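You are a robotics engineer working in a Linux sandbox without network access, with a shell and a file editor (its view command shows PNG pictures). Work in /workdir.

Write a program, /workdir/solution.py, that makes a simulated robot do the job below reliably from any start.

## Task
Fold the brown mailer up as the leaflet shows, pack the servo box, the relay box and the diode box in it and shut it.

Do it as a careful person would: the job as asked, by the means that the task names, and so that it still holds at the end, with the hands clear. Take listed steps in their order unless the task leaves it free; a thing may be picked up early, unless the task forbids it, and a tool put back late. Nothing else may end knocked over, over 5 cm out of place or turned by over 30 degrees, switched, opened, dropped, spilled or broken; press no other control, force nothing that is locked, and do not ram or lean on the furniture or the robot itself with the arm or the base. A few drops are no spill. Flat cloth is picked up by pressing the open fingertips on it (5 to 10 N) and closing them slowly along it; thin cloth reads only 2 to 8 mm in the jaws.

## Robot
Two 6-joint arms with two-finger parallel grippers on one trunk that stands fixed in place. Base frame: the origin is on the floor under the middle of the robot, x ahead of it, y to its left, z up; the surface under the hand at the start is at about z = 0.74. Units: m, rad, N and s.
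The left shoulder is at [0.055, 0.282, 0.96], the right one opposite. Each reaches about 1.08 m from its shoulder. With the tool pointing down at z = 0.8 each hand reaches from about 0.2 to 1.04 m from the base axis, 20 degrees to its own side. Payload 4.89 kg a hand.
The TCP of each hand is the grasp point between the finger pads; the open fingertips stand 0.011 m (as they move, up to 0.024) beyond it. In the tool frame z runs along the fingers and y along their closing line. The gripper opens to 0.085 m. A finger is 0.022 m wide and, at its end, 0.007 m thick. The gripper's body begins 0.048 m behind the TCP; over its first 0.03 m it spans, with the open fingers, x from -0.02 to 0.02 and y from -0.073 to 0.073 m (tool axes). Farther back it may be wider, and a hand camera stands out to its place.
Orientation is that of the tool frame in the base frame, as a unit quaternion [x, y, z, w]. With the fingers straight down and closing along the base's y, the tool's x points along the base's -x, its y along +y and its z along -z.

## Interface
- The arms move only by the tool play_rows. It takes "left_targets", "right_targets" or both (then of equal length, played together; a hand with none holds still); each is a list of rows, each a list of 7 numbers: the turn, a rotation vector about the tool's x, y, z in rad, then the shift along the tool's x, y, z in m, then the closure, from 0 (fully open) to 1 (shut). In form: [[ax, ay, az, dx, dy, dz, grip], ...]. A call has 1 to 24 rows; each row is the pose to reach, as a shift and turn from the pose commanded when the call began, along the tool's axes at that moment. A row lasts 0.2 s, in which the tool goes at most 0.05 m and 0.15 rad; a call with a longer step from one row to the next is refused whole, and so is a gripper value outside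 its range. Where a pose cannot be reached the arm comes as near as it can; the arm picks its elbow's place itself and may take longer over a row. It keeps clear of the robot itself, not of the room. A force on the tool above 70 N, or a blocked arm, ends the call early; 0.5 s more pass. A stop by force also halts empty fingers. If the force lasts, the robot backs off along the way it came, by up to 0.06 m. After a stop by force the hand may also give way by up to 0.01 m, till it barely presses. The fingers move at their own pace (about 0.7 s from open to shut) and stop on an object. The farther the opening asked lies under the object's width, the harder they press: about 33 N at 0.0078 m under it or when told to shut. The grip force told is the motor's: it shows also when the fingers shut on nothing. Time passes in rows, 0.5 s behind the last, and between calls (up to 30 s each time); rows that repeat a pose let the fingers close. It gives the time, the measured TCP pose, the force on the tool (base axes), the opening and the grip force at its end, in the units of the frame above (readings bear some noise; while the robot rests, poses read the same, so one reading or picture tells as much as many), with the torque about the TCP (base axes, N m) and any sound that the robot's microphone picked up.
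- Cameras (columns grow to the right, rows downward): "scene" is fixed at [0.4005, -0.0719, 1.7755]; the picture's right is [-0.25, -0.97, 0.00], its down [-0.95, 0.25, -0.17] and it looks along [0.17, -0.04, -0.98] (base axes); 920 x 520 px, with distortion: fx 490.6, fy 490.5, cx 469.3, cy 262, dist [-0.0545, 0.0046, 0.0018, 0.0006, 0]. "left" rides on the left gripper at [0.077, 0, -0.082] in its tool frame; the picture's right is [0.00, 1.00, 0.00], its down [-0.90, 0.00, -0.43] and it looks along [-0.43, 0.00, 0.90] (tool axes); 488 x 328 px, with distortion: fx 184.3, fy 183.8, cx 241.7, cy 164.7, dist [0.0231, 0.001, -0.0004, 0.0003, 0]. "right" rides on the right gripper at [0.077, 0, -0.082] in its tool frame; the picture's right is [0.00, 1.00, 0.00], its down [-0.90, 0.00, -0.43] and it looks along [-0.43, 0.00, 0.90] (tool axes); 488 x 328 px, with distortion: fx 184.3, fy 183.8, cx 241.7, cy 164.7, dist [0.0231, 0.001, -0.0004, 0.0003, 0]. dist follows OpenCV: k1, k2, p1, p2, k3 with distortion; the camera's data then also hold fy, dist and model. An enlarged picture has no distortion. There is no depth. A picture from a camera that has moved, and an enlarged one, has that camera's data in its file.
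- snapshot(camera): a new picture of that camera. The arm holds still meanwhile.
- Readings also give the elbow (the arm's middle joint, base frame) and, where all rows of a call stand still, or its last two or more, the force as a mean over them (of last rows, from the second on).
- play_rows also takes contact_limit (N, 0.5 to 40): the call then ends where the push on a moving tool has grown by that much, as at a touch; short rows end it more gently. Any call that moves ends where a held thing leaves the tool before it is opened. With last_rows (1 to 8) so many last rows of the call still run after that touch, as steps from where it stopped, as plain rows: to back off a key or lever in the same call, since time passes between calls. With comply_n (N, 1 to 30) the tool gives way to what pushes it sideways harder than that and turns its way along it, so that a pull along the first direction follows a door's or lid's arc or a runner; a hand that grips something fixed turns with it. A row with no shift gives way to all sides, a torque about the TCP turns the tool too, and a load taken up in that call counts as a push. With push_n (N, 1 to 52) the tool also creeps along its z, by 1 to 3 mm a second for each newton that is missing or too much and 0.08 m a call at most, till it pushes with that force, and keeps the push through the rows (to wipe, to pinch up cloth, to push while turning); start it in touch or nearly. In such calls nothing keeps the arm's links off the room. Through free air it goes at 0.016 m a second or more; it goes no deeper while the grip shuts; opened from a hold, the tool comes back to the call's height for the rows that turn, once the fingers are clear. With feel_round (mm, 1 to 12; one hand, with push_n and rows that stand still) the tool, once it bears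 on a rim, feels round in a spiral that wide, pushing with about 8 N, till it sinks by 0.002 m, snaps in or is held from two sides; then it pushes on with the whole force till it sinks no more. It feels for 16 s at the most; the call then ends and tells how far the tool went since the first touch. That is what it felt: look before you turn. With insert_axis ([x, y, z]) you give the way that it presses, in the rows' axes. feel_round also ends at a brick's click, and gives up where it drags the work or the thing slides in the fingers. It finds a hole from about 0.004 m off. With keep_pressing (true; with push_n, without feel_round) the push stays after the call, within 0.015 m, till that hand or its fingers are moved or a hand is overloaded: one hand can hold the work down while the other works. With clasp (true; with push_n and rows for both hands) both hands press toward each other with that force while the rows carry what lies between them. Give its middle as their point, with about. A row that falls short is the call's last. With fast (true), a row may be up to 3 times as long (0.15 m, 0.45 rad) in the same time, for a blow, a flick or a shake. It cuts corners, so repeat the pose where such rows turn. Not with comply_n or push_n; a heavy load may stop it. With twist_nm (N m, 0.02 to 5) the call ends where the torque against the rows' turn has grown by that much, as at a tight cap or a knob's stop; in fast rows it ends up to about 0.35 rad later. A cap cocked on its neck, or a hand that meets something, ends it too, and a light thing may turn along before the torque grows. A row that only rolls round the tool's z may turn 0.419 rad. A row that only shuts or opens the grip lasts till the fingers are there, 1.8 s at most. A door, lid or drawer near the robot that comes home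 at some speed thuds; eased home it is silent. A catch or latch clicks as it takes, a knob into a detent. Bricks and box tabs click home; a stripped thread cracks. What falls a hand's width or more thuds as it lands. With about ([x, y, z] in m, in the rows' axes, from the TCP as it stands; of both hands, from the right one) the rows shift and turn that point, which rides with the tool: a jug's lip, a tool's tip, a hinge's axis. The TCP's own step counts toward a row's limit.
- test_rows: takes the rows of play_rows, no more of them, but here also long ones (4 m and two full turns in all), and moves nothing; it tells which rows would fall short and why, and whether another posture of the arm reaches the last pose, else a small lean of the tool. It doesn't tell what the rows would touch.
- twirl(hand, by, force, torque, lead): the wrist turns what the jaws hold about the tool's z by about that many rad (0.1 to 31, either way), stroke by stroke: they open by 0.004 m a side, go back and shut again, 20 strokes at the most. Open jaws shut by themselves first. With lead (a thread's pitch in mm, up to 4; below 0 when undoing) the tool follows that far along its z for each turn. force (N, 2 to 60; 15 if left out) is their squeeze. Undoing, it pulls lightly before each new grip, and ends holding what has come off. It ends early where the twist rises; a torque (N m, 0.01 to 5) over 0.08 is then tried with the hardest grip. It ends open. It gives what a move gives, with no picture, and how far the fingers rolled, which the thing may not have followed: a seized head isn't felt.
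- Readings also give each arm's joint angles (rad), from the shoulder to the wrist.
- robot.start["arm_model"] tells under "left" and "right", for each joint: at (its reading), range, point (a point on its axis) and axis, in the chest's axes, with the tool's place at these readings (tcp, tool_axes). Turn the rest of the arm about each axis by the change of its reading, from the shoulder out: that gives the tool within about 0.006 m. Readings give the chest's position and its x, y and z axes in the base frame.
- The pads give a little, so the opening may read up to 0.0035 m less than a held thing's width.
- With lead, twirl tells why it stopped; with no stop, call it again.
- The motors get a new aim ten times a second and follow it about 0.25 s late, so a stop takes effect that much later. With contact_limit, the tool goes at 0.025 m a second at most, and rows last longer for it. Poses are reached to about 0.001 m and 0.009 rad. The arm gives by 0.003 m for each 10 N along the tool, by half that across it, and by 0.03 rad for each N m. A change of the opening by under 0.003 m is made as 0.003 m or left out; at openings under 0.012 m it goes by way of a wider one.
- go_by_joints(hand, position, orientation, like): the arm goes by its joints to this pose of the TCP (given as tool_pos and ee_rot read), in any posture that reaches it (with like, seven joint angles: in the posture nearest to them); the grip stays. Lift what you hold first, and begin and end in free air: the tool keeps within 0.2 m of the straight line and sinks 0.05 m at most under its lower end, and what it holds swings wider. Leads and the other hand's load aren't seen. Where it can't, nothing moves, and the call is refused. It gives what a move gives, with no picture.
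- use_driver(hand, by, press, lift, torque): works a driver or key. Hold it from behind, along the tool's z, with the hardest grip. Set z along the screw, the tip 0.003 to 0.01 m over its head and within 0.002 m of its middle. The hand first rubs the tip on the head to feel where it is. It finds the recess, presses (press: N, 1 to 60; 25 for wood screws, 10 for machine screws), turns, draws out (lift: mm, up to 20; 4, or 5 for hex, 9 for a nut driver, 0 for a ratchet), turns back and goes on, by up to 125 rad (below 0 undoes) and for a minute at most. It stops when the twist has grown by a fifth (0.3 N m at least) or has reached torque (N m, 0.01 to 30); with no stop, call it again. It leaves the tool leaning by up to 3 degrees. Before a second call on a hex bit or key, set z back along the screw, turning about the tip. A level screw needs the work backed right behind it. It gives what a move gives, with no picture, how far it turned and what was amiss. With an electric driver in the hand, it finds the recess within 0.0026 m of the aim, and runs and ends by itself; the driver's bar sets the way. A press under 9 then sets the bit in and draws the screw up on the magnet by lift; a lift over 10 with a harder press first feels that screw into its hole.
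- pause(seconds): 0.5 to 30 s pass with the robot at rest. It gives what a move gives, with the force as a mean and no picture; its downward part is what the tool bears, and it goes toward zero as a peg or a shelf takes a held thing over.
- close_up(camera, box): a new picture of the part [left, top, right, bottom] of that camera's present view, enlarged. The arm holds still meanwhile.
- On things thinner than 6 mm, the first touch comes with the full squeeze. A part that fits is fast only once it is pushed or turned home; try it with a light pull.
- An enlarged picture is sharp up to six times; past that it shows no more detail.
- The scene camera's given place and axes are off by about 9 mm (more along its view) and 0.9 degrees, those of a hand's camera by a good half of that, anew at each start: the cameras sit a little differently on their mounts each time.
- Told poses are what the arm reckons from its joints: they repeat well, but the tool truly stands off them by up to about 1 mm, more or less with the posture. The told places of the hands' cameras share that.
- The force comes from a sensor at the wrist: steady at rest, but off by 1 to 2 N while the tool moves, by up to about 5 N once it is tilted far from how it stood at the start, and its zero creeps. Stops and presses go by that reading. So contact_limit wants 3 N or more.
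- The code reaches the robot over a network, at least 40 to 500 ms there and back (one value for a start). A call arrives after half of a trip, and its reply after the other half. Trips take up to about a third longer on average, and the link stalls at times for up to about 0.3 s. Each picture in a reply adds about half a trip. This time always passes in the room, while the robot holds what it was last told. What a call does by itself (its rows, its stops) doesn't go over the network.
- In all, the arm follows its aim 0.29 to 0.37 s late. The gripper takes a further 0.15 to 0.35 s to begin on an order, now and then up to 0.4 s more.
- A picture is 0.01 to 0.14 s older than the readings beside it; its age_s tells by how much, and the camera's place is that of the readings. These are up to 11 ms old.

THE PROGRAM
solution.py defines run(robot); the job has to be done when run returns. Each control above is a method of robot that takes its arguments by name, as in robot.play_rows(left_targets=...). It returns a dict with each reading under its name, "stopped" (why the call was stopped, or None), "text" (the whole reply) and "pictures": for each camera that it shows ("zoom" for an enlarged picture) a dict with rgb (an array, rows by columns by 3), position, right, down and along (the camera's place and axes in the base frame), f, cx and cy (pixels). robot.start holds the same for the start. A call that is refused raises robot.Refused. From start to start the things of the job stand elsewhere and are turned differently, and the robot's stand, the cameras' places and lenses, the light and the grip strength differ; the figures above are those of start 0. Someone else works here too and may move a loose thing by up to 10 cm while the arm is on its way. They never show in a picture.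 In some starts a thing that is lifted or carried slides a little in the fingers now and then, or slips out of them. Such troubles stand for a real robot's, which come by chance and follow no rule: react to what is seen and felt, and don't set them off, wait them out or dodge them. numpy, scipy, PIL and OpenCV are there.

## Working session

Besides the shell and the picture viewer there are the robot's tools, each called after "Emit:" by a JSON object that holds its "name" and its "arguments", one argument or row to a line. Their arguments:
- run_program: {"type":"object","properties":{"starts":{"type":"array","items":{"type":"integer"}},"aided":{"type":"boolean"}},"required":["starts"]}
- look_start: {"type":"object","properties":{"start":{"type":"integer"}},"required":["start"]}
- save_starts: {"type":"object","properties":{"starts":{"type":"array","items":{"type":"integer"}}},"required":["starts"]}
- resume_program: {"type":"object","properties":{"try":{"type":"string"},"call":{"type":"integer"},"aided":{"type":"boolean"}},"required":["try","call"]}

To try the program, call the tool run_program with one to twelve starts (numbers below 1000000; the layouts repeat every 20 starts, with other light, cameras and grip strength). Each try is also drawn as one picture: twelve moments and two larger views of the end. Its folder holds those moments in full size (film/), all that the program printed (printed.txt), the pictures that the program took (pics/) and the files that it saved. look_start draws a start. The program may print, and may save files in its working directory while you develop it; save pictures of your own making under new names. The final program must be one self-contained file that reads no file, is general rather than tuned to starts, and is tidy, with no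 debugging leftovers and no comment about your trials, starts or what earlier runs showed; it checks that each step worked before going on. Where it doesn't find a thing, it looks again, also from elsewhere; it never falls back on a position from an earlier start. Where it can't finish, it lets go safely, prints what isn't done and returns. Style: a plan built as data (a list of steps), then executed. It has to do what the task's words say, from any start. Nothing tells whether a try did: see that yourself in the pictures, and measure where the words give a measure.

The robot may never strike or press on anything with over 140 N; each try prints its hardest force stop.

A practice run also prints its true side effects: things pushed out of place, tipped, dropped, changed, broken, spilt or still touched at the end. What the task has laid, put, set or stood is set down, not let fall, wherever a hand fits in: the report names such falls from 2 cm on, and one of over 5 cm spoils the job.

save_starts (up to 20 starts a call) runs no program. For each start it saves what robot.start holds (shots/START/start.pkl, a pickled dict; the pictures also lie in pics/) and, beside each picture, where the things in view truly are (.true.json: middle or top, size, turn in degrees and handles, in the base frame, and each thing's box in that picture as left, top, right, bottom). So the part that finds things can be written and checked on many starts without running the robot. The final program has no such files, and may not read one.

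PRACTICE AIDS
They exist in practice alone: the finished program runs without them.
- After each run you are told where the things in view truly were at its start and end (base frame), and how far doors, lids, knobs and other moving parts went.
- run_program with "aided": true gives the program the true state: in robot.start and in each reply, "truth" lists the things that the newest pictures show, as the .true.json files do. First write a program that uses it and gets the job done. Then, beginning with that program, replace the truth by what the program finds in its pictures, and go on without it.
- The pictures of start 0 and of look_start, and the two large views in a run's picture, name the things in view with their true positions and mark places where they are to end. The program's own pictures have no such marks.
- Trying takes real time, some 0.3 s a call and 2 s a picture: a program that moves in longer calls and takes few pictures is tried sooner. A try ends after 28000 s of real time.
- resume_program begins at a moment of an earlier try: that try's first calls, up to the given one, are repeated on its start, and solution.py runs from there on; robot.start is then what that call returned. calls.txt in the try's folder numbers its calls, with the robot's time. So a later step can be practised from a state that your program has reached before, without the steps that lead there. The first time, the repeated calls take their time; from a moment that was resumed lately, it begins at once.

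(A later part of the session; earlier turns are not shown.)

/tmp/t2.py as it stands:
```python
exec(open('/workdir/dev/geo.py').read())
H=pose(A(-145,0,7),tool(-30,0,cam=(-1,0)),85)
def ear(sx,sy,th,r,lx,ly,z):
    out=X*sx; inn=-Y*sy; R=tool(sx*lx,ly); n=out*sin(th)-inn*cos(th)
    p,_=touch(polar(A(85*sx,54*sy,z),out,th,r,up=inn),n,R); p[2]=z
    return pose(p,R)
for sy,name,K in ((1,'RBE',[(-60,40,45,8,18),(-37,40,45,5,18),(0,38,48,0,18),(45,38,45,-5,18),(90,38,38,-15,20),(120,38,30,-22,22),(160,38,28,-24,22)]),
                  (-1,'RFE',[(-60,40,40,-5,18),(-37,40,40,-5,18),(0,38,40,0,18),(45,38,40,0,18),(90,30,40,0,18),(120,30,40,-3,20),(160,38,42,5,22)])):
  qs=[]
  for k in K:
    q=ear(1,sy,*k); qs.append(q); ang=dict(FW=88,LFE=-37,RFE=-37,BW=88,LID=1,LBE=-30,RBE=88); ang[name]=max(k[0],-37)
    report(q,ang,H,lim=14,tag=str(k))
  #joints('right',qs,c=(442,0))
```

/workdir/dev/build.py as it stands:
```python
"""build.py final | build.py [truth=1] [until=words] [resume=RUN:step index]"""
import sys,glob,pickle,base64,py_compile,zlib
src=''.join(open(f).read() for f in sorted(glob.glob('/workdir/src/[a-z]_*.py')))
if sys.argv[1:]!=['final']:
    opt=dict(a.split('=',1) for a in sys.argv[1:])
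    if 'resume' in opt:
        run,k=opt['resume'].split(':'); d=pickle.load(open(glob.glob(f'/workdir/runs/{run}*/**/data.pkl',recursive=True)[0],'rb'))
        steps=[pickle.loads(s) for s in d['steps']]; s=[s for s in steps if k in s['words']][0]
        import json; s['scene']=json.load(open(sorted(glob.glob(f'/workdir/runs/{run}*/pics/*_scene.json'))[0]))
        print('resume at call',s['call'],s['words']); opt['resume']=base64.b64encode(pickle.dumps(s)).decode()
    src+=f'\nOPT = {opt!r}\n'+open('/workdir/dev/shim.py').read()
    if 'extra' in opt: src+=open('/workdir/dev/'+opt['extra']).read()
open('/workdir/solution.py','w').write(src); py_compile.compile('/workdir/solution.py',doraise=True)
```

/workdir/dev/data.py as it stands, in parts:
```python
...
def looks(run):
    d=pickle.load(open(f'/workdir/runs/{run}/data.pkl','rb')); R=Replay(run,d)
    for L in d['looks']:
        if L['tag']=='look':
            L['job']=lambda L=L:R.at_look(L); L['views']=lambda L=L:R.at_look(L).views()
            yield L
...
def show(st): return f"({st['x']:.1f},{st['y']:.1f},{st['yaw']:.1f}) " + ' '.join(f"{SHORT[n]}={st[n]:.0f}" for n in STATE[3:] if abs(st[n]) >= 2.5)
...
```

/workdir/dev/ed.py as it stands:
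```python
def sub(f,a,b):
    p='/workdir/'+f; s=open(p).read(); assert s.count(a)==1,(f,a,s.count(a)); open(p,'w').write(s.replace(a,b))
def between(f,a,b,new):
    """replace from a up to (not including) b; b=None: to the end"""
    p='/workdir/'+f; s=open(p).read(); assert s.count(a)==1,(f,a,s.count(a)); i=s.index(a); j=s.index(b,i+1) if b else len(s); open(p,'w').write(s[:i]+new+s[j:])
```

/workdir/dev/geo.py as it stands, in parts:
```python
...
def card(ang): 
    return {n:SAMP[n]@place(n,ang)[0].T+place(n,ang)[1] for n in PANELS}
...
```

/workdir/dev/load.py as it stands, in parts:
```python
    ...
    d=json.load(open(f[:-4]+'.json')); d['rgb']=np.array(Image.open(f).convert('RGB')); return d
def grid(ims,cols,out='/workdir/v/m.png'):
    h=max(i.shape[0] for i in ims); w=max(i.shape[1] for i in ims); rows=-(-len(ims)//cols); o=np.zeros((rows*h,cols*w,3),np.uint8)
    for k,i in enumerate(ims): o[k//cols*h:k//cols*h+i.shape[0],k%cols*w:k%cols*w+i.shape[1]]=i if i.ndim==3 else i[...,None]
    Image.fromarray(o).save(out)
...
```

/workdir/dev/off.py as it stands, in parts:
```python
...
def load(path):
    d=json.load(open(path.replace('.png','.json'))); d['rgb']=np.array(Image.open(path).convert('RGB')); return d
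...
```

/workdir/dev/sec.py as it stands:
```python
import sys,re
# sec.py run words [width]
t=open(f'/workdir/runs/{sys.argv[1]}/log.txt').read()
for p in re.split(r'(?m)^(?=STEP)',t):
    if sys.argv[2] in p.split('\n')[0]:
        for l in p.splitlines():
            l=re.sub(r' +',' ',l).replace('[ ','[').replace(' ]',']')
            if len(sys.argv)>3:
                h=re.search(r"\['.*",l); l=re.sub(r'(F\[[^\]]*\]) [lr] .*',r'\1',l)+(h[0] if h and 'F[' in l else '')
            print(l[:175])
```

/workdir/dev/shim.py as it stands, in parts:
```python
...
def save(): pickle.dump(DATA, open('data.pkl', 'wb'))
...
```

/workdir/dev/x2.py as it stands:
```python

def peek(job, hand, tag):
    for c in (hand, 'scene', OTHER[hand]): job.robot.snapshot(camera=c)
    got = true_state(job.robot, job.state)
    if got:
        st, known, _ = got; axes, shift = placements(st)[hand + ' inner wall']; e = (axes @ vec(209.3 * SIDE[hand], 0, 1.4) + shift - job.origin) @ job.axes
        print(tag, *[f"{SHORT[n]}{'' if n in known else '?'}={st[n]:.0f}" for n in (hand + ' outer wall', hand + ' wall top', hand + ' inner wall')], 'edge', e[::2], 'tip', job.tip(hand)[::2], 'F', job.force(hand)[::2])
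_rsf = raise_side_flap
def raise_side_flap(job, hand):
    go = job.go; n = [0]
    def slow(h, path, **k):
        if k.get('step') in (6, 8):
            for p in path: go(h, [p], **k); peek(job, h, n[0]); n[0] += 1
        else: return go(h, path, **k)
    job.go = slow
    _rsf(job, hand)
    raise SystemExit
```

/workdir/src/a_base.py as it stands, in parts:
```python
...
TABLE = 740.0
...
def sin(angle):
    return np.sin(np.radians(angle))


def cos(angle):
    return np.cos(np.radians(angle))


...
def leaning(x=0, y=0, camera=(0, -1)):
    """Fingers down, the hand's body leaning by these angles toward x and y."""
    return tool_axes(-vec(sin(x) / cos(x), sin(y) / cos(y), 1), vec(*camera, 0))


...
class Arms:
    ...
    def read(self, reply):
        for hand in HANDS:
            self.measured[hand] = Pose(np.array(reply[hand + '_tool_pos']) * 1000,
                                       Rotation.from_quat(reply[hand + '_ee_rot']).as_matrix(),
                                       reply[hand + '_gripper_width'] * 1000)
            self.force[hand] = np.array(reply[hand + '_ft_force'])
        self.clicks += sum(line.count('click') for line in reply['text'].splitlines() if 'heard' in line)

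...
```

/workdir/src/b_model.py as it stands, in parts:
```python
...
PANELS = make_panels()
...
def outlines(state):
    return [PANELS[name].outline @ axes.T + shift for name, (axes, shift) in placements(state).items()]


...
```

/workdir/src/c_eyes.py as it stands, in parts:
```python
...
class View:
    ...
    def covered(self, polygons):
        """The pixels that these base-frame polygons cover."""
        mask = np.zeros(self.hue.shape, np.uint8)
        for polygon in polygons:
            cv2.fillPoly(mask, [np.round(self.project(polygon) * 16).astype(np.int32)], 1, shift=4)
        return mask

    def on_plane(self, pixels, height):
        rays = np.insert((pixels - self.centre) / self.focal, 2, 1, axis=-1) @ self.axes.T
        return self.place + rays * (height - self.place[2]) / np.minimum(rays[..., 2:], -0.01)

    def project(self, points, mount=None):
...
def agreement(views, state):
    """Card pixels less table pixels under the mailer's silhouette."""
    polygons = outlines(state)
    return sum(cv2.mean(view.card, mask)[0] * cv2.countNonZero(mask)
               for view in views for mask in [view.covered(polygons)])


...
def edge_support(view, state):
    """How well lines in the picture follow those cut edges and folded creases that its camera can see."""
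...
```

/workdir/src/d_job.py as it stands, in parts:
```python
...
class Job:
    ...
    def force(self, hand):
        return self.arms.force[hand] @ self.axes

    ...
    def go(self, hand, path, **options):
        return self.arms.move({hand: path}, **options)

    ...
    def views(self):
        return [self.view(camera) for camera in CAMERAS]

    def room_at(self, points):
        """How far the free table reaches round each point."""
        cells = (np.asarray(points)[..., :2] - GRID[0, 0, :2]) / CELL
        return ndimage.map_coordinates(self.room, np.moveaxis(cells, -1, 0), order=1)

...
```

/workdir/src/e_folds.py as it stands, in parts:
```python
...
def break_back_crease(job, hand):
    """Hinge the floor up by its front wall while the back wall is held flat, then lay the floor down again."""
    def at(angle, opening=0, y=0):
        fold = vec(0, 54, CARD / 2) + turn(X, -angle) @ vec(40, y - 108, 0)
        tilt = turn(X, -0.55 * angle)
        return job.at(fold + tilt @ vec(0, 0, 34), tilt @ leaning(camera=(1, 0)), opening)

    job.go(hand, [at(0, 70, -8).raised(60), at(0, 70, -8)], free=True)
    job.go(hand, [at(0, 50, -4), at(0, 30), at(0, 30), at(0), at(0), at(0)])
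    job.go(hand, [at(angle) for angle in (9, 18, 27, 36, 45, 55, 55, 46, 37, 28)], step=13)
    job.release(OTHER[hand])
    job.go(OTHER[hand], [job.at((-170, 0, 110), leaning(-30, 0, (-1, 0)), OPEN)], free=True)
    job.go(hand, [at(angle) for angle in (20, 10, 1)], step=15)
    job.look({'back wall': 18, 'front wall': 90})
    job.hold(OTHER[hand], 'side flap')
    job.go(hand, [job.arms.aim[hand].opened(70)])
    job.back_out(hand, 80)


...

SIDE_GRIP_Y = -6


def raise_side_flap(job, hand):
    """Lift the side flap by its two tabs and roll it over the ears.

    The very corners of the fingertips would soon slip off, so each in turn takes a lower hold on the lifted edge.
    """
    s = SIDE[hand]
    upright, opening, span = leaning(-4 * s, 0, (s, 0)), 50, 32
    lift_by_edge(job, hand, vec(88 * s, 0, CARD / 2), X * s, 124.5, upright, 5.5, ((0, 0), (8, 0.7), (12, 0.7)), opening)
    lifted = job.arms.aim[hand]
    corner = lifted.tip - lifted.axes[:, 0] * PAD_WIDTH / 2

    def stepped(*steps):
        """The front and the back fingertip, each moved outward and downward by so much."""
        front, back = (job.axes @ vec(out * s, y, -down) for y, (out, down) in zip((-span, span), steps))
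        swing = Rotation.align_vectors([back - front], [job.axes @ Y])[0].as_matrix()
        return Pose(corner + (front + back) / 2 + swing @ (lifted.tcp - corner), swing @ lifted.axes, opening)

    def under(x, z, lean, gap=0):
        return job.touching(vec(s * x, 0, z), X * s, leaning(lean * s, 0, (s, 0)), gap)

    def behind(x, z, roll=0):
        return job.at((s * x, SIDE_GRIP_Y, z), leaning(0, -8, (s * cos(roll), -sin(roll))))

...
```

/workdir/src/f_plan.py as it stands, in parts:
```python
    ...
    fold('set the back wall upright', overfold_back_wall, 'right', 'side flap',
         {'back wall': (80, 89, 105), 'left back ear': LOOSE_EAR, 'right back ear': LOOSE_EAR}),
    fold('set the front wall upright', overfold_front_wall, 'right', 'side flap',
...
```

```bash
cd /workdir && python3 dev/sec.py 055_start33 "roll the left side wall" s | head -34 | cut -c1-130; grep LOOK runs/055_start33/log.txt | cut -c1-150; cat dev/data.py dev/t2.py dev/all.sh
```

```text
STEP 19 call 214 t 422 roll the left side wall in
 TRY 1
 215 424 l* [-231.8 4.3 5.9] w50.4 F[0.4 -0.1 1.1]
 216 426 l* [-231.1 0.9 0.5] w50.4 F[-0.4 0.3 2.9]
 217 427 l* [-220.8 0.5 0.5] w50.4 F[-1.7 -0.2 3.7]
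 218 428 l* [-217.7 0.4 0.7] w50.8 F[-2.2 0.6 3.6]
 219 429 l* [-215. 0.4 0.6] w50.4 F[-2.2 -0.4 4.]
 220 433 l* [-209.4 0.3 23.6] w50.4 F[0.5 -0.1 0.3]
 221 436 l* [-209.1 0. 15.2] w50.4 F[0.3 0.2 0.3]
 222 441 l* [-148.6 0.4 77.6] w0.0 F[-0.9 0.6 -0.3]
 223 442 l* [-145.1 0.3 80.5] w0.0 F[-1.1 0.7 -0.4]
 224 444 l* [-107.6 -5.8 98.3] w0.0 F[0.1 0.1 -0.2]
 STOP 224 stopped in row 7 (left hand): the held thing left the tool; 
 225 449 l* [-49.8 -6.4 65.9] w0.0 F[0.2 0.4 0.2]
 226 451 l* [-73. -6.8 65.9] w44.8 F[0.3 0.1 0.3]
 227 455 l* [-77.5 -6.7 28.2] w38.0 F[0.4 0.4 0.5]
 228 457 l* [-86.7 -6.4 26.6] w18.8 F[0.4 0.4 0.6]
 229 458 l* [-87.9 -6.8 25.2] w14.8 F[0.4 0.3 0.5]
 230 460 l* [-85. -6.9 22.6] w9.6 F[0.4 0.3 0.7]
 231 461 l* [-85.3 -6.8 13.8] w9.6 F[0.3 0.2 0.5]
 232 463 l* [-86.7 -6.6 24.2] w30.8 F[0.4 0.4 0.2]
 233 464 l* [-86.3 -7.1 100.7] w30.8 F[0.3 0.1 -0.4]
 234 466 l* [-164.7 -49.5 169.4] w85.2 F[0.2 0.3 -0.8]
 LOOK 237 look (456.0,-30.7,-89.6) FW=91 BW=91 LFE=87 LBE?=-32 RFE=86 RBE=86 | err -1.2,0.1,-0.0 LWT-45 LIW+89 RFE-4
 TRY 2
 238 475 l* [-232.9 0. 5.8] w50.4 F[0.3 0.1 0.6]
 239 476 l* [-231.1 -0.9 0.6] w50.4 F[-1. -0.8 3.]
 240 478 l* [-220.3 -0.5 0.6] w50.8 F[-1. 1.2 2.2]
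 241 479 l* [-217.2 -0.8 0.6] w50.4 F[-0.1 -0.1 0.4]
 242 480 l* [-214.5 -0.6 0.5] w50.8 F[-1.3 -0.2 2.2]
 243 484 l* [-208.3 -0.7 23.9] w50.4 F[0.3 -0. -0.1]
 244 486 l* [-208.1 -0.8 15.1] w50.4 F[-0.1 0.1 0.6]
 245 492 l* [-147.9 -0.6 78.4] w0.0 F[-1.4 0.4 -0.4]
 246 493 l* [-145.4 -0.2 81.7] w0.0 F[-0.5 1. -0.5]
  LOOK 237 look (456.0,-30.7,-89.6) FW=91 BW=91 LFE=87 LBE?=-32 RFE=86 RBE=86  | err -1.2,0.1,-0.0 LWT-45 LIW+89 RFE-4
  LOOK 260 look (456.0,-30.7,-89.6) FW=91 BW=91 LFE=87 LBE?=-32 RFE=86 RBE=86  | err -1.4,0.0,0.1 LOW+4 LWT-45 LIW+90 RFE-4
  LOOK 267 look (455.9,-30.7,-89.5) FW=91 BW=90 LFE=87 LBE?=-32 RFE=86 RBE=86  | err -1.6,0.1,0.1 LOW+5 LWT-45 LIW+89 RFE-4
  LOOK 290 look (456.0,-30.7,-89.4) FW=91 BW=90 LFE=87 LBE?=-32 RFE=86 RBE=86  | err -1.5,-0.2,0.1 LOW+8 LWT-48 LIW+89 RFE-4
  LOOK 313 look (455.9,-30.9,-89.2) FW=90 BW=90 LFE=87 LBE?=-32 RFE=86 RBE=86  | err -1.6,-0.4,-0.0 LOW+8 LWT-47 LIW+90 RFE-4
  LOOK 337 look (455.2,-31.4,-89.0) FW=90 BW=90 LFE=87 LBE?=-32 RFE=86 RBE=86  | err -1.2,-0.1,-0.1 LOW+8 LWT-45 LIW+89 RFE-4
  LOOK 360 look (455.2,-31.7,-89.0) FW=90 BW=90 LFE=87 LBE?=-32 RFE=86 RBE=86  | err -1.4,-0.1,0.1 LOW+8 LWT-46 LIW+89 RFE-4
def casts(run): return {c:colour_cast(np.array(Image.open(f'/workdir/runs/{run}/pics/000_{c}.png').convert('RGB'))) for c in CAMERAS}
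class Replay(Job):
    def __init__(s,run,d):
        s.P=run_pics(run); s.cast=casts(run); s.room=pickle.loads(d['steps'][-1])['job']['room'].astype(float)
    def at_look(s,L): s.L=L; s.cameras={c:Camera(c,s.cast[c],L['mounts'][c].copy()) for c in CAMERAS}; return s
    def view(s,c): return View(s.cameras[c],picfile(s.P[s.L['call']-2+CAMERAS.index(c)]))
    def scene_detail(s): return s.view('scene')
def looks(run):
    d=pickle.load(open(f'/workdir/runs/{run}/data.pkl','rb')); R=Replay(run,d)
    for L in d['looks']:
        if L['tag']=='look':
            L['job']=lambda L=L:R.at_look(L); L['views']=lambda L=L:R.at_look(L).views()
            yield L
SHORT = {n: ''.join(w[0] for w in n.split()).upper() for n in STATE[3:]}
SHORT.update({'lid': 'LID', 'left wing': 'LLW', 'right wing': 'RLW'})
def show(st): return f"({st['x']:.1f},{st['y']:.1f},{st['yaw']:.1f}) " + ' '.join(f"{SHORT[n]}={st[n]:.0f}" for n in STATE[3:] if abs(st[n]) >= 2.5)
def crop(view,st,size=300,half=None):
    p=view.project(np.vstack(outlines(st))); h,w=view.hue.shape; p=np.clip(p,0,(w,h)); c=(p.min(0)+p.max(0))/2; r=half or (p.max(0)-p.min(0)).max()/2+10; k=size/2/r
    return np.array([[k,0,size/2-k*c[0]],[0,k,size/2-k*c[1]]])
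exec(open('/workdir/dev/load.py').read()); exec(open('/workdir/dev/data.py').read())
run=sys.argv[1]; P_=dict(off=0,fail=0,move=0); P_.update(eval(f'dict({sys.argv[2]})')); cur=None; out=[]; errs=[]; plain=not any(P_.values())
ref=None if plain else pickle.load(open(f'/workdir/v/trk_{run}.pkl','rb')); Ls=list(looks(run)); rng=np.random.default_rng(0); T0=time.time()
def expect(L):
    ex=dict(L['creases'])
    if 14 in ex.values(): ex={}
    if len(ex)==1:
        (n,a),=ex.items()
        if n.endswith('wall') and a>80: ex.update({f'{h} {n.split()[0]} ear':-27 for h in HANDS})
        if n.endswith('ear'): ex={n:86,n.split()[1]+' wall':81}
    return ex
for i,L in enumerate(Ls):
    if not L['truth']: out.append(cur); continue
    st,known,tilt=L['truth']; cur=cur or dict(L['before']); ex=expect(L)
    if ref and i: cur=dict(ref[i-1])
    if P_['off']: ex={n:a+P_['off'] for n,a in ex.items()}
    if P_['fail']: cur=dict(ref[i]); ex=expect(Ls[i+1]) if i+1<len(Ls) else {}; st=ref[i]; known=STATE
    if P_['move']:
        a=rng.uniform(0,360); cur['x']+=95*cos(a); cur['y']+=95*sin(a); cur['yaw']+=rng.uniform(-25,25)
    if not ex and (P_['off'] or P_['fail']): continue
    job=L['job'](); job.state=cur; job.look(ex); cur=job.state; out.append(cur); e={n:cur[n]-st[n] for n in STATE}; errs.append((e['x'],e['y'],wrap(e['yaw'])))
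    t=' '.join(f"{SHORT[n]}{'' if n in known else '?'}={cur[n]:.0f}({st[n]:.0f})" for n in ex if abs(e[n])>(4 if n in known else 7) and not (n not in known and 'back ear' in n and abs(st[n])<3))
    if t or np.hypot(e['x'],e['y'])>2.2: print(i,'+'.join(SHORT[k] for k in ex),f"{e['x']:.1f},{e['y']:.1f},{wrap(e['yaw']):.1f}",t,flush=True)
errs=np.array(errs); print(run,'mean',errs.mean(0),'std',errs.std(0),'max',abs(errs).max(0),f'{(time.time()-T0)/len(errs):.1f}s')
if plain: pickle.dump(out,open(f'/workdir/v/trk_{run}.pkl','wb'))
export OMP_NUM_THREADS=1 OPENBLAS_NUM_THREADS=1; cd /workdir; s=$1; o=$2; shift; shift
echo "$@" | tr ' ' '\n' | xargs -P2 -I{} sh -c "python3 dev/$s {} '$o' > v/o_{}.txt 2>&1"
for r in "$@"; do cat v/o_$r.txt; done
```

```bash
cd /workdir && python3 - <<'E'
import sys; sys.path.insert(0,'dev')
from ed import *
between('src/e_folds.py',"    job.go(hand, [under(205, 18.5","def roll_side_wall",'''    job.go(hand, [under(205, 18.5, 15, opening), under(201, 20, 35, opening), under(186, 30, 35, opening),
                  under(170, 44, 35, 25), under(148, 58, 35), under(123, 68, 25), under(100, 70, 10)], step=7)
    job.go(hand, [behind(99, 72), behind(85, 81), behind(72, 82, 30), behind(58, 75, 70), behind(49, 66, 90)], step=6)


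''')
E
python3 dev/build.py x=1 "resume=052_start33:roll the left" "until=roll the right side wall in"
cat dev/load.py; cat > dev/t8.py <<'E'
exec(open('/workdir/dev/load.py').read()); exec(open('/workdir/dev/data.py').read())
L=[l for l in looks('052_start35') if l['call']==160][0]
job=L['job'](); views=job.views(); st=L['truth'][0]; seen=L['seen']; print(show(st)); print(show(seen)); print(show(L['before']))
good={**seen,'back wall':88,'left back ear':-26,'right back ear':-26}
ims=[]
for v in views:
    pixels = np.indices(v.card.shape)[::-1].transpose(1, 2, 0)
    v.card = np.minimum(v.card, job.room_at(v.on_plane(pixels, TABLE)) > 0)
    print(v.camera.name,[(round(edge_support(v,s)),round(.04*agreement([v],s))) for s in (good,seen)])
    im=np.clip(v.rgb*150,0,255).astype(np.uint8).copy()
    for s,c in ((good,(0,255,0)),(seen,(255,0,0))):
        for p in outlines(s): cv2.polylines(im,[np.round(v.project(p)).astype(np.int32)],True,c,1)
    ims.append(cv2.resize(im,(int(im.shape[1]*400/im.shape[0]),400)))
Image.fromarray(np.hstack(ims)).save('/workdir/v/m.png')
E
python3 dev/t8.py
```

```text
resume at call 214 roll the left side wall in
import json,pickle,glob,sys,time,os
from PIL import Image
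for f in sorted(glob.glob('/workdir/src/[a-z]_*.py')): exec(compile(open(f).read(),f,'exec'))
np.set_printoptions(precision=2,suppress=True,linewidth=200)
def shot(s):
    st=pickle.load(open(f'/workdir/shots/{s}/start.pkl','rb')); T={}
    for f in glob.glob(f'/workdir/shots/{s}/pics/*.true.json'):
        d=json.load(open(f)); T.update({t['name']:t for t in (d.get('things',d) if isinstance(d,dict) else d)})
    return st,T
def picfile(f):
    d=json.load(open(f[:-4]+'.json')); d['rgb']=np.array(Image.open(f).convert('RGB')); return d
def grid(ims,cols,out='/workdir/v/m.png'):
    h=max(i.shape[0] for i in ims); w=max(i.shape[1] for i in ims); rows=-(-len(ims)//cols); o=np.zeros((rows*h,cols*w,3),np.uint8)
    for k,i in enumerate(ims): o[k//cols*h:k//cols*h+i.shape[0],k%cols*w:k%cols*w+i.shape[1]]=i if i.ndim==3 else i[...,None]
    Image.fromarray(o).save(out)
import re as _re
def run_pics(run):
    """call number -> picture file"""
    d=f'/workdir/runs/{run}'
    calls=[int(l.split()[0]) for l in open(d+'/calls.txt') if l.split()[-1] in('snapshot','close_up')]
    fs=sorted((f for f in glob.glob(d+'/pics/*.png') if not os.path.basename(f).startswith('000')),key=lambda f:int(os.path.basename(f).split('_')[0]))
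    return dict(zip(calls[len(calls)-len(fs):],fs))
(453.0,-0.3,-90.0) FW=56 BW=88 LBE=-26
(452.9,-1.7,-90.1) FW=57 BW=125 LBE=-3
(453.1,-1.8,-90.2) FW=57 BW=63
scene [(158, 1197), (135, 1430)]
left [(48, 916), (35, 924)]
right [(81, 61), (94, 501)]
```

Emit:
{"name": "resume_program", "arguments": {
  "try": "052_start33",
  "call": 233,
  "aided": true
}}

```text
start 33: the program ran to its end; ended at 737 s after 150 calls; force stops 0; side effects: none; picture: runs/056_start33/film.png
truly, at the start (base frame, m): brown mailer middle [0.629, -0.019, 0.741], turned 64.0 degrees; servo box middle [0.608, 0.172, 0.75], turned -138.0 degrees; brown mailer inside top [0.625, -0.018, 0.743], turned 64.0 degrees; relay box middle [0.642, -0.252, 0.75], turned 63.0 degrees; diode box middle [0.747, -0.285, 0.75], turned 119.0 degrees; brown mailer right lid wing middle [0.524, 0.141, 0.741], turned to 0.0 degrees (shut 90.0, open 0.0); brown mailer right back ear middle [0.603, 0.114, 0.741], turned to 0.0 degrees (shut 90.0, open 0.0); brown mailer right inner wall middle [0.709, 0.144, 0.741], turned to 0.0 degrees (shut 90.0, open 0.0); brown mailer right wall top middle [0.695, 0.115, 0.741], turned to 0.0 degrees (shut 90.0, open 0.0); brown mailer lid middle [0.481, 0.053, 0.741], turned to -0.0 degrees (shut 90.0, open 0.0); brown mailer right outer wall middle [0.68, 0.086, 0.741], turned to -0.0 degrees (shut 90.0, open 0.0); brown mailer tuck flap middle [0.411, 0.087, 0.741], turned to -0.0 degrees (shut 90.0, open 0.0); brown mailer back wall middle [0.554, 0.017, 0.741], turned to -0.0 degrees (shut 90.0, open 0.0); brown mailer left front ear middle [0.654, -0.153, 0.741], turned to -0.0 degrees (shut 90.0, open 0.0); brown mailer right front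 ear middle [0.75, 0.042, 0.741], turned to -0.0 degrees (shut 90.0, open 0.0); brown mailer left inner wall middle [0.548, -0.182, 0.741], turned to 0.0 degrees (shut 90.0, open 0.0)
truly, at the end (base frame, m): brown mailer middle [0.455, -0.032, 0.742], turned -89.0 degrees; servo box middle [0.498, -0.576, 0.75], turned -89.0 degrees; brown mailer inside top [0.459, -0.032, 0.743], turned -89.0 degrees; relay box middle [0.472, -0.408, 0.75], turned 91.0 degrees; diode box middle [0.416, -0.503, 0.75], turned 90.0 degrees; brown mailer right lid wing middle [0.515, -0.129, 0.853], turned to 0.1 degrees (shut 90.0, open 0.0); brown mailer right front ear middle [0.426, -0.119, 0.769], turned to 85.8 degrees (shut 90.0, open 0.0); brown mailer right back ear middle [0.488, -0.118, 0.77], turned to 85.8 degrees (shut 90.0, open 0.0); brown mailer right wall top middle [0.457, -0.182, 0.742], turned to -0.9 degrees (shut 90.0, open 0.0); brown mailer right outer wall middle [0.457, -0.149, 0.742], turned to 0.0 degrees (shut 90.0, open 0.0); brown mailer right inner wall middle [0.458, -0.213, 0.742], turned to 0.9 degrees (shut 90.0, open 0.0); brown mailer left lid wing middle [0.511, 0.067, 0.852], turned to 0.9 degrees (shut 90.0, open 0.0); brown mailer lid middle [0.513, -0.031, 0.852], turned to 0.7 degrees (shut 90.0, open 0.0); brown mailer left inner wall middle [0.452, 0.131, 0.775], turned to 1.9 degrees (shut 90.0, open 0.0); brown mailer tuck flap middle [0.515, -0.031, 0.93], turned to 1.0 degrees (shut 90.0, open 0.0); brown mailer front wall middle [0.401, -0.033, 0.77], turned to 89.8 degrees (shut 90.0, open 0.0)
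truly, parts that move: brown mailer right lid wing turns from 90 (shut) to 0 (open) degrees: 0 at the start, 0 to 0.1 on the way, 0.1 at the end; brown mailer right back ear turns from 90 (shut) to 0 (open) degrees: 0 at the start, 0 to 86.1 on the way, 85.8 at the end; brown mailer right inner wall turns from 90 (shut) to 0 (open) degrees: 0 at the start, 0 to 1.2 on the way, 0.9 at the end; brown mailer right wall top turns from 90 (shut) to 0 (open) degrees: 0 at the start, -1 to 0 on the way, -0.9 at the end; brown mailer lid turns from 90 (shut) to 0 (open) degrees: -0 at the start, -0 to 0.9 on the way, 0.7 at the end; brown mailer right outer wall turns from 90 (shut) to 0 (open) degrees: -0 at the start, -0.2 to 1.8 on the way, 0 at the end; brown mailer tuck flap turns from 90 (shut) to 0 (open) degrees: -0 at the start, -0 to 1 on the way, 1 at the end; brown mailer back wall turns from 90 (shut) to 0 (open) degrees: -0 at the start, -0 to 90.4 on the way, 87.6 at the end
FAILED 19 roll the left side wall in call 360
roll the left side wall in x6 t 736
(455.2,-31.6,-89.0) FW=90 BW=88 LFE=87 LBE=-32 RFE=86 RBE=86
```

View /workdir/v/m.png

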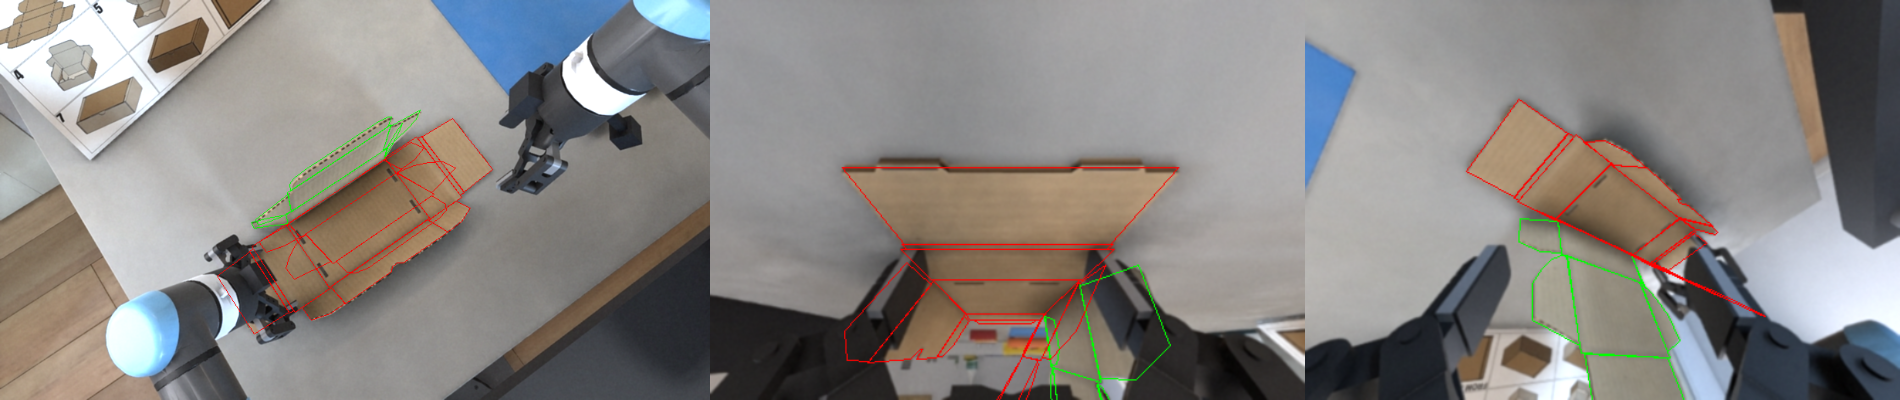

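```bash
cd /workdir && python3 dev/sec.py 056_start33 "roll the left side wall" s | sed -n '8,16p' | cut -c1-130; cat >> dev/t8.py <<'E'
for v in views:
    lid=v.covered([o for n,o in zip(PANELS,outlines(good)) if n in('lid','tuck flap','back wall')]); lid=cv2.erode(lid,np.ones((5,5)))>0
    allm=cv2.dilate(v.covered(outlines(good)),np.ones((9,9)))>0; ring=(cv2.dilate(allm.astype(np.uint8),np.ones((61,61)))>0)&~allm&(v.brightness>.5)
    w=(v.rgb[...,0]-v.rgb[...,2])/v.rgb.max(2)
    for n,m in(('lid',lid),('ring',ring)):
        if m.any(): print(v.camera.name,n,'warm',np.percentile(w[m],[5,25,50,75,95]),'hue',np.percentile(v.hue[m],[25,50,75]),'br',np.median(v.brightness[m]))
E
python3 dev/t8.py | tail -6; sed -i 's/if k.get(.step.) in (6, 8)/if k.get("step") in (6, 7) and len(path) < 10/' dev/x2.py; python3 dev/build.py x=1 "resume=052_start33:roll the left" extra=x2.py
```

```text
 220 433 l* [-208.6 0.2 24.4] w50.4 F[0.3 0. 0.1]
 221 436 l* [-209.2 0.3 15.2] w50.4 F[-0.1 0.2 0.3]
 222 441 l* [-123.9 0.1 64.7] w0.0 F[-1. 0.3 -0.2]
 223 443 l* [-109.6 0.5 68.2] w0.0 F[0. 0. 0.]
 STOP 223 stopped in row 3 (left hand): the held thing left the tool; 
 224 444 l* [-110.9 -0. 68.1] w0.0 F[0.2 0.3 -0.1]
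 225 448 l* [-49.3 -6. 65.7] w0.0 F[0.1 0.6 0.2]
 226 450 l* [-72.5 -5.9 65.9] w44.8 F[0.5 0.3 0.3]
 227 454 l* [-77.1 -6.2 28.3] w38.0 F[0.4 0.2 0.3]
scene lid warm [0.12 0.14 0.15 0.16 0.26] hue [38.64 40.57 42.27] br 0.9628098
scene ring warm [-0.05 -0.    0.02  0.04  0.07] hue [ 31.33  40.37 170.19] br 1.095145
left lid warm [0.16 0.18 0.2  0.21 0.3 ] hue [32.6  34.33 35.53] br 0.7910368
left ring warm [-0.01 -0.    0.01  0.04  0.09] hue [ 24.17 208.42 277.58] br 0.9510443
right lid warm [0.11 0.12 0.13 0.14 0.16] hue [40.96 42.59 44.32] br 0.9069501
right ring warm [-0.23 -0.03 -0.    0.01  0.08] hue [ 34.59 208.65 222.38] br 1.0372634
resume at call 214 roll the left side wall in
```

Emit:
{"name": "resume_program", "arguments": {
  "try": "052_start33",
  "call": 233,
  "aided": true
}}

```text
start 33: the program ran to its end; ended at 470 s after 56 calls; force stops 0; side effects: mailer right roll is still touched; mailer right inner is still touched; picture: runs/057_start33/film.png
truly, at the start (base frame, m): brown mailer middle [0.629, -0.019, 0.741], turned 64.0 degrees; servo box middle [0.608, 0.172, 0.75], turned -138.0 degrees; brown mailer inside top [0.625, -0.018, 0.743], turned 64.0 degrees; relay box middle [0.642, -0.252, 0.75], turned 63.0 degrees; diode box middle [0.747, -0.285, 0.75], turned 119.0 degrees; brown mailer right lid wing middle [0.524, 0.141, 0.741], turned to 0.0 degrees (shut 90.0, open 0.0); brown mailer right back ear middle [0.603, 0.114, 0.741], turned to 0.0 degrees (shut 90.0, open 0.0); brown mailer right inner wall middle [0.709, 0.144, 0.741], turned to 0.0 degrees (shut 90.0, open 0.0); brown mailer right wall top middle [0.695, 0.115, 0.741], turned to 0.0 degrees (shut 90.0, open 0.0); brown mailer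 lid middle [0.481, 0.053, 0.741], turned to -0.0 degrees (shut 90.0, open 0.0); brown mailer right outer wall middle [0.68, 0.086, 0.741], turned to -0.0 degrees (shut 90.0, open 0.0); brown mailer tuck flap middle [0.411, 0.087, 0.741], turned to -0.0 degrees (shut 90.0, open 0.0); brown mailer back wall middle [0.554, 0.017, 0.741], turned to -0.0 degrees (shut 90.0, open 0.0); brown mailer left front ear middle [0.654, -0.153, 0.741], turned to -0.0 degrees (shut 90.0, open 0.0); brown mailer right front ear middle [0.75, 0.042, 0.741], turned to -0.0 degrees (shut 90.0, open 0.0); brown mailer left inner wall middle [0.548, -0.182, 0.741], turned to 0.0 degrees (shut 90.0, open 0.0)
truly, at the end (base frame, m): brown mailer middle [0.457, -0.031, 0.742], turned -90.0 degrees; servo box middle [0.498, -0.576, 0.75], turned -89.0 degrees; brown mailer inside top [0.461, -0.031, 0.743], turned -90.0 degrees; relay box middle [0.472, -0.408, 0.75], turned 91.0 degrees; diode box middle [0.416, -0.503, 0.75], turned 90.0 degrees; brown mailer right wall top middle [0.457, -0.181, 0.741], turned to -0.6 degrees (shut 90.0, open 0.0); brown mailer right outer wall middle [0.457, -0.148, 0.742], turned to -0.1 degrees (shut 90.0, open 0.0); brown mailer right inner wall middle [0.457, -0.212, 0.741], turned to 0.8 degrees (shut 90.0, open 0.0); brown mailer right front ear middle [0.427, -0.117, 0.768], turned to 86.0 degrees (shut 90.0, open 0.0); brown mailer right back ear middle [0.488, -0.117, 0.77], turned to 86.1 degrees (shut 90.0, open 0.0); brown mailer left front ear middle [0.427, 0.055, 0.768], turned to 86.8 degrees (shut 90.0, open 0.0); brown mailer left back ear middle [0.487, 0.057, 0.77], turned to 84.2 degrees (shut 90.0, open 0.0); brown mailer left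 lid wing middle [0.512, 0.068, 0.853], turned to 1.2 degrees (shut 90.0, open 0.0); brown mailer lid middle [0.513, -0.03, 0.852], turned to 0.9 degrees (shut 90.0, open 0.0); brown mailer front wall middle [0.403, -0.031, 0.77], turned to 91.8 degrees (shut 90.0, open 0.0); brown mailer back wall middle [0.511, -0.031, 0.771], turned to 88.3 degrees (shut 90.0, open 0.0)
truly, parts that move: brown mailer right lid wing turns from 90 (shut) to 0 (open) degrees: 0 at the start, 0 to 0.1 on the way, 0.1 at the end; brown mailer right back ear turns from 90 (shut) to 0 (open) degrees: 0 at the start, 0 to 86.1 on the way, 86.1 at the end; brown mailer right inner wall turns from 90 (shut) to 0 (open) degrees: 0 at the start, 0 to 0.9 on the way, 0.8 at the end; brown mailer right wall top turns from 90 (shut) to 0 (open) degrees: 0 at the start, -0.8 to 0 on the way, -0.6 at the end; brown mailer lid turns from 90 (shut) to 0 (open) degrees: -0 at the start, -0 to 0.9 on the way, 0.9 at the end; brown mailer right outer wall turns from 90 (shut) to 0 (open) degrees: -0 at the start, -0.1 to 3 on the way, -0.1 at the end; brown mailer tuck flap turns from 90 (shut) to 0 (open) degrees: -0 at the start, -0 to -0 on the way, -0 at the end; brown mailer back wall turns from 90 (shut) to 0 (open) degrees: -0 at the start, -0 to 90.4 on the way, 88.3 at the end
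0 LOW=0 LWT=43 LIW=1 edge [-191.7   44.6] tip [-215.9   16.1] F [ 0.4 -0.3]
1 LOW=0 LWT=43 LIW=1 edge [-191.7   44.6] tip [-210.3   13.9] F [ 0.3 -1.2]
2 LOW=0 LWT=43 LIW=1 edge [-191.7   44.6] tip [-195.3   23.5] F [ 0.1 -1.1]
3 LOW=5 LWT=51 LIW=3 edge [-179.    59.6] tip [-179.4   37.7] F [-0.6 -1.4]
4 LOW=9 LWT=73 LIW=6 edge [-148.2   73.1] tip [-157.3   51.7] F [-0.9 -1.1]
5 LOW=13 LWT=93 LIW=9 edge [-118.1   72. ] tip [-133.2   63.9] F [-1.6 -0.3]
6 LOW=0 LWT=51 LIW=2 edge [-184.    51.8] tip [-110.3   68.3] F [0.1 0. ]
7 LOW=0 LWT=51 LIW=2 edge [-184.    51.8] tip [-98.8  72.2] F [0.1 0. ]
8 LOW=0 LWT=0 LIW=2 edge [-208.7    3.5] tip [-85.3  81.3] F [ 0.3 -0.2]
9 LOW=0 LWT?=0 LIW?=0 edge [-208.7    2.5] tip [-72.8  81.9] F [-0.2 -0.1]
10 LOW?=0 LWT?=0 LIW?=0 edge [-208.5    2. ] tip [-58.3  75. ] F [-0.   0.1]
11 LOW?=0 LWT?=0 LIW?=0 edge [-208.5    2. ] tip [-49.3  66.1] F [0.3 0.1]
 t 469
(457.9,-29.9,-90.3) FW=92 BW=91 LFE=87 LBE=-32 RFE=86 RBE=86
```

```bash
cd /workdir && python3 - <<'E'
import sys; sys.path.insert(0,'dev')
from ed import *
between('src/e_folds.py',"    job.go(hand, [under(205, 18.5","def roll_side_wall",'''    job.go(hand, [under(205, 18.5, 15, opening), under(201, 20, 35, opening), under(186, 21, 35, opening),
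                  under(167, 21, 35)], step=7)
    job.go(hand, [under(88 + 84 * cos(angle), 84 * sin(angle), lean)
                  for angle, lean in ((28, 35), (42, 35), (56, 30), (70, 20), (84, 5))], step=7)
    job.go(hand, [behind(85, 86), behind(72, 84, 30), behind(58, 76, 70), behind(49, 66, 90)], step=6)


''')
E
python3 dev/build.py x=1 "resume=052_start33:roll the left" extra=x2.py
```

```text
resume at call 214 roll the left side wall in
```

Emit:
{"name": "resume_program", "arguments": {
  "try": "052_start33",
  "call": 233,
  "aided": true
}}

```text
start 33: the program ran to its end; ended at 470 s after 59 calls; force stops 0; side effects: mailer right roll is still touched; mailer right inner is still touched; picture: runs/058_start33/film.png
truly, at the start (base frame, m): brown mailer middle [0.629, -0.019, 0.741], turned 64.0 degrees; servo box middle [0.608, 0.172, 0.75], turned -138.0 degrees; brown mailer inside top [0.625, -0.018, 0.743], turned 64.0 degrees; relay box middle [0.642, -0.252, 0.75], turned 63.0 degrees; diode box middle [0.747, -0.285, 0.75], turned 119.0 degrees; brown mailer right lid wing middle [0.524, 0.141, 0.741], turned to 0.0 degrees (shut 90.0, open 0.0); brown mailer right back ear middle [0.603, 0.114, 0.741], turned to 0.0 degrees (shut 90.0, open 0.0); brown mailer right inner wall middle [0.709, 0.144, 0.741], turned to 0.0 degrees (shut 90.0, open 0.0); brown mailer right wall top middle [0.695, 0.115, 0.741], turned to 0.0 degrees (shut 90.0, open 0.0); brown mailer lid middle [0.481, 0.053, 0.741], turned to -0.0 degrees (shut 90.0, open 0.0); brown mailer right outer wall middle [0.68, 0.086, 0.741], turned to -0.0 degrees (shut 90.0, open 0.0); brown mailer tuck flap middle [0.411, 0.087, 0.741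], turned to -0.0 degrees (shut 90.0, open 0.0); brown mailer back wall middle [0.554, 0.017, 0.741], turned to -0.0 degrees (shut 90.0, open 0.0); brown mailer left front ear middle [0.654, -0.153, 0.741], turned to -0.0 degrees (shut 90.0, open 0.0); brown mailer right front ear middle [0.75, 0.042, 0.741], turned to -0.0 degrees (shut 90.0, open 0.0); brown mailer left inner wall middle [0.548, -0.182, 0.741], turned to 0.0 degrees (shut 90.0, open 0.0)
truly, at the end (base frame, m): brown mailer middle [0.456, -0.031, 0.742], turned -90.0 degrees; servo box middle [0.498, -0.576, 0.75], turned -89.0 degrees; brown mailer inside top [0.46, -0.031, 0.743], turned -90.0 degrees; relay box middle [0.472, -0.408, 0.75], turned 91.0 degrees; diode box middle [0.416, -0.503, 0.75], turned 90.0 degrees; brown mailer right wall top middle [0.457, -0.181, 0.741], turned to -0.6 degrees (shut 90.0, open 0.0); brown mailer right outer wall middle [0.457, -0.148, 0.742], turned to -0.2 degrees (shut 90.0, open 0.0); brown mailer right inner wall middle [0.457, -0.212, 0.741], turned to 0.9 degrees (shut 90.0, open 0.0); brown mailer right front ear middle [0.427, -0.117, 0.769], turned to 86.0 degrees (shut 90.0, open 0.0); brown mailer right back ear middle [0.487, -0.117, 0.769], turned to 86.1 degrees (shut 90.0, open 0.0); brown mailer left front ear middle [0.426, 0.055, 0.768], turned to 86.8 degrees (shut 90.0, open 0.0); brown mailer left back ear middle [0.486, 0.057, 0.769], turned to 84.2 degrees (shut 90.0, open 0.0); brown mailer lid middle [0.509, -0.03, 0.852], turned to 0.9 degrees (shut 90.0, open 0.0); brown mailer left lid wing middle [0.508, 0.068, 0.853], turned to 0.5 degrees (shut 90.0, open 0.0); brown mailer front wall middle [0.403, -0.031, 0.77], turned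 to 91.8 degrees (shut 90.0, open 0.0); brown mailer back wall middle [0.51, -0.03, 0.771], turned to 90.4 degrees (shut 90.0, open 0.0)
truly, parts that move: brown mailer right lid wing turns from 90 (shut) to 0 (open) degrees: 0 at the start, 0 to 0.1 on the way, 0.1 at the end; brown mailer right back ear turns from 90 (shut) to 0 (open) degrees: 0 at the start, 0 to 86.1 on the way, 86.1 at the end; brown mailer right inner wall turns from 90 (shut) to 0 (open) degrees: 0 at the start, 0 to 0.9 on the way, 0.9 at the end; brown mailer right wall top turns from 90 (shut) to 0 (open) degrees: 0 at the start, -0.8 to 0.3 on the way, -0.6 at the end; brown mailer lid turns from 90 (shut) to 0 (open) degrees: -0 at the start, -0 to 0.9 on the way, 0.9 at the end; brown mailer right outer wall turns from 90 (shut) to 0 (open) degrees: -0 at the start, -0.2 to 5.8 on the way, -0.2 at the end; brown mailer tuck flap turns from 90 (shut) to 0 (open) degrees: -0 at the start, -0 to -0 on the way, -0 at the end; brown mailer back wall turns from 90 (shut) to 0 (open) degrees: -0 at the start, -0 to 90.4 on the way, 90.4 at the end
0 LOW=0 LWT=43 LIW=1 edge [-191.7   44.6] tip [-215.2   15.8] F [ 0.2 -0.6]
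1 LOW=0 LWT=43 LIW=1 edge [-191.7   44.6] tip [-209.3   13.6] F [-0.1 -0.7]
2 LOW=0 LWT=43 LIW=1 edge [-191.7   44.6] tip [-194.5   14.6] F [-0.  -1.2]
3 LOW=3 LWT=45 LIW=2 edge [-186.5   52.4] tip [-175.4   15. ] F [ 0.2 -1.6]
4 LOW=5 LWT=46 LIW=2 edge [-183.4   56.3] tip [-171.1   33.1] F [-0.2 -1.6]
5 LOW=8 LWT=64 LIW=4 edge [-160.4   71. ] tip [-158.8   50. ] F [-1.  -1.4]
6 LOW=13 LWT=81 LIW=7 edge [-132.6   76.5] tip [-144.2   63.8] F [-2.  -0.9]
7 LOW=19 LWT=89 LIW=9 edge [-115.1   77.3] tip [-126.9   75.5] F [-1.1 -0.4]
8 LOW=5 LWT=48 LIW=1 edge [-182.5   57.2] tip [-106.7   82.5] F [-0.2  0.2]
9 LOW=5 LWT=0 LIW=1 edge [-208.2   12.8] tip [-84.4  86.1] F [-0.1  0.2]
10 LOW=5 LWT?=0 LIW?=0 edge [-208.3   12. ] tip [-71.1  83.4] F [-0.1  0.2]
11 LOW?=0 LWT?=0 LIW?=0 edge [-208.7    2. ] tip [-57.3  76.1] F [-0.1  0.4]
12 LOW?=0 LWT?=0 LIW?=0 edge [-208.7    2. ] tip [-48.4  65.4] F [0.3 0.1]
 t 469
(457.9,-29.9,-90.3) FW=92 BW=91 LFE=87 LBE=-32 RFE=86 RBE=86
```

```bash
cd /workdir && python3 - <<'E'
import sys; sys.path.insert(0,'dev')
from ed import *
between('src/e_folds.py',"    job.go(hand, [under(205, 18.5","def roll_side_wall",'''    straight = (job.force(hand) - idle) @ X * s > 2.5
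    job.go(hand, [under(205, 18.5, 15, opening), under(201, 20, 35, opening)]
           + [under(*place) for place in (UNDER_STRAIGHT_FLAP if straight else UNDER_CURLED_FLAP)], step=7)
    job.go(hand, [behind(85, 88), behind(72, 85, 30), behind(58, 76, 70), behind(49, 66, 90)], step=6)


''')
sub('src/e_folds.py',"SIDE_GRIP_Y = -6\n",'''SIDE_GRIP_Y = -6
# Paths of the fingertips' inner corner (x, z), with the hand's lean outward and its opening. A flap that is
# already curled would only curl further, unless it is lifted right beside the outer wall.
UNDER_STRAIGHT_FLAP = (186, 30, 35, 50), (172, 48, 35, 25), (155, 68, 28, 0), (135, 82, 15, 0), (100, 90, 0, 0)
UNDER_CURLED_FLAP = ((175, 17, 35, 25), (160, 14, 28, 0), (152, 12, 20, 0), (152, 30, 20, 0), (146, 48, 20, 0),
                     (132, 60, 15, 0), (114, 66, 10, 0), (94, 68, 0, 0))
''')
sub('src/e_folds.py',"    upright, opening, span = leaning(-4 * s, 0, (s, 0)), 50, 32\n","    upright, opening, span, idle = leaning(-4 * s, 0, (s, 0)), 50, 32, job.force(hand)\n")
sub('src/e_folds.py',"def under(x, z, lean, gap=0):","def under(x, z, lean, gap):")
E
sed -i 's/len(path) < 10/len(path) < 12/' dev/x2.py; python3 dev/build.py x=1 "resume=052_start33:roll the left" extra=x2.py
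```

```text
resume at call 214 roll the left side wall in
```

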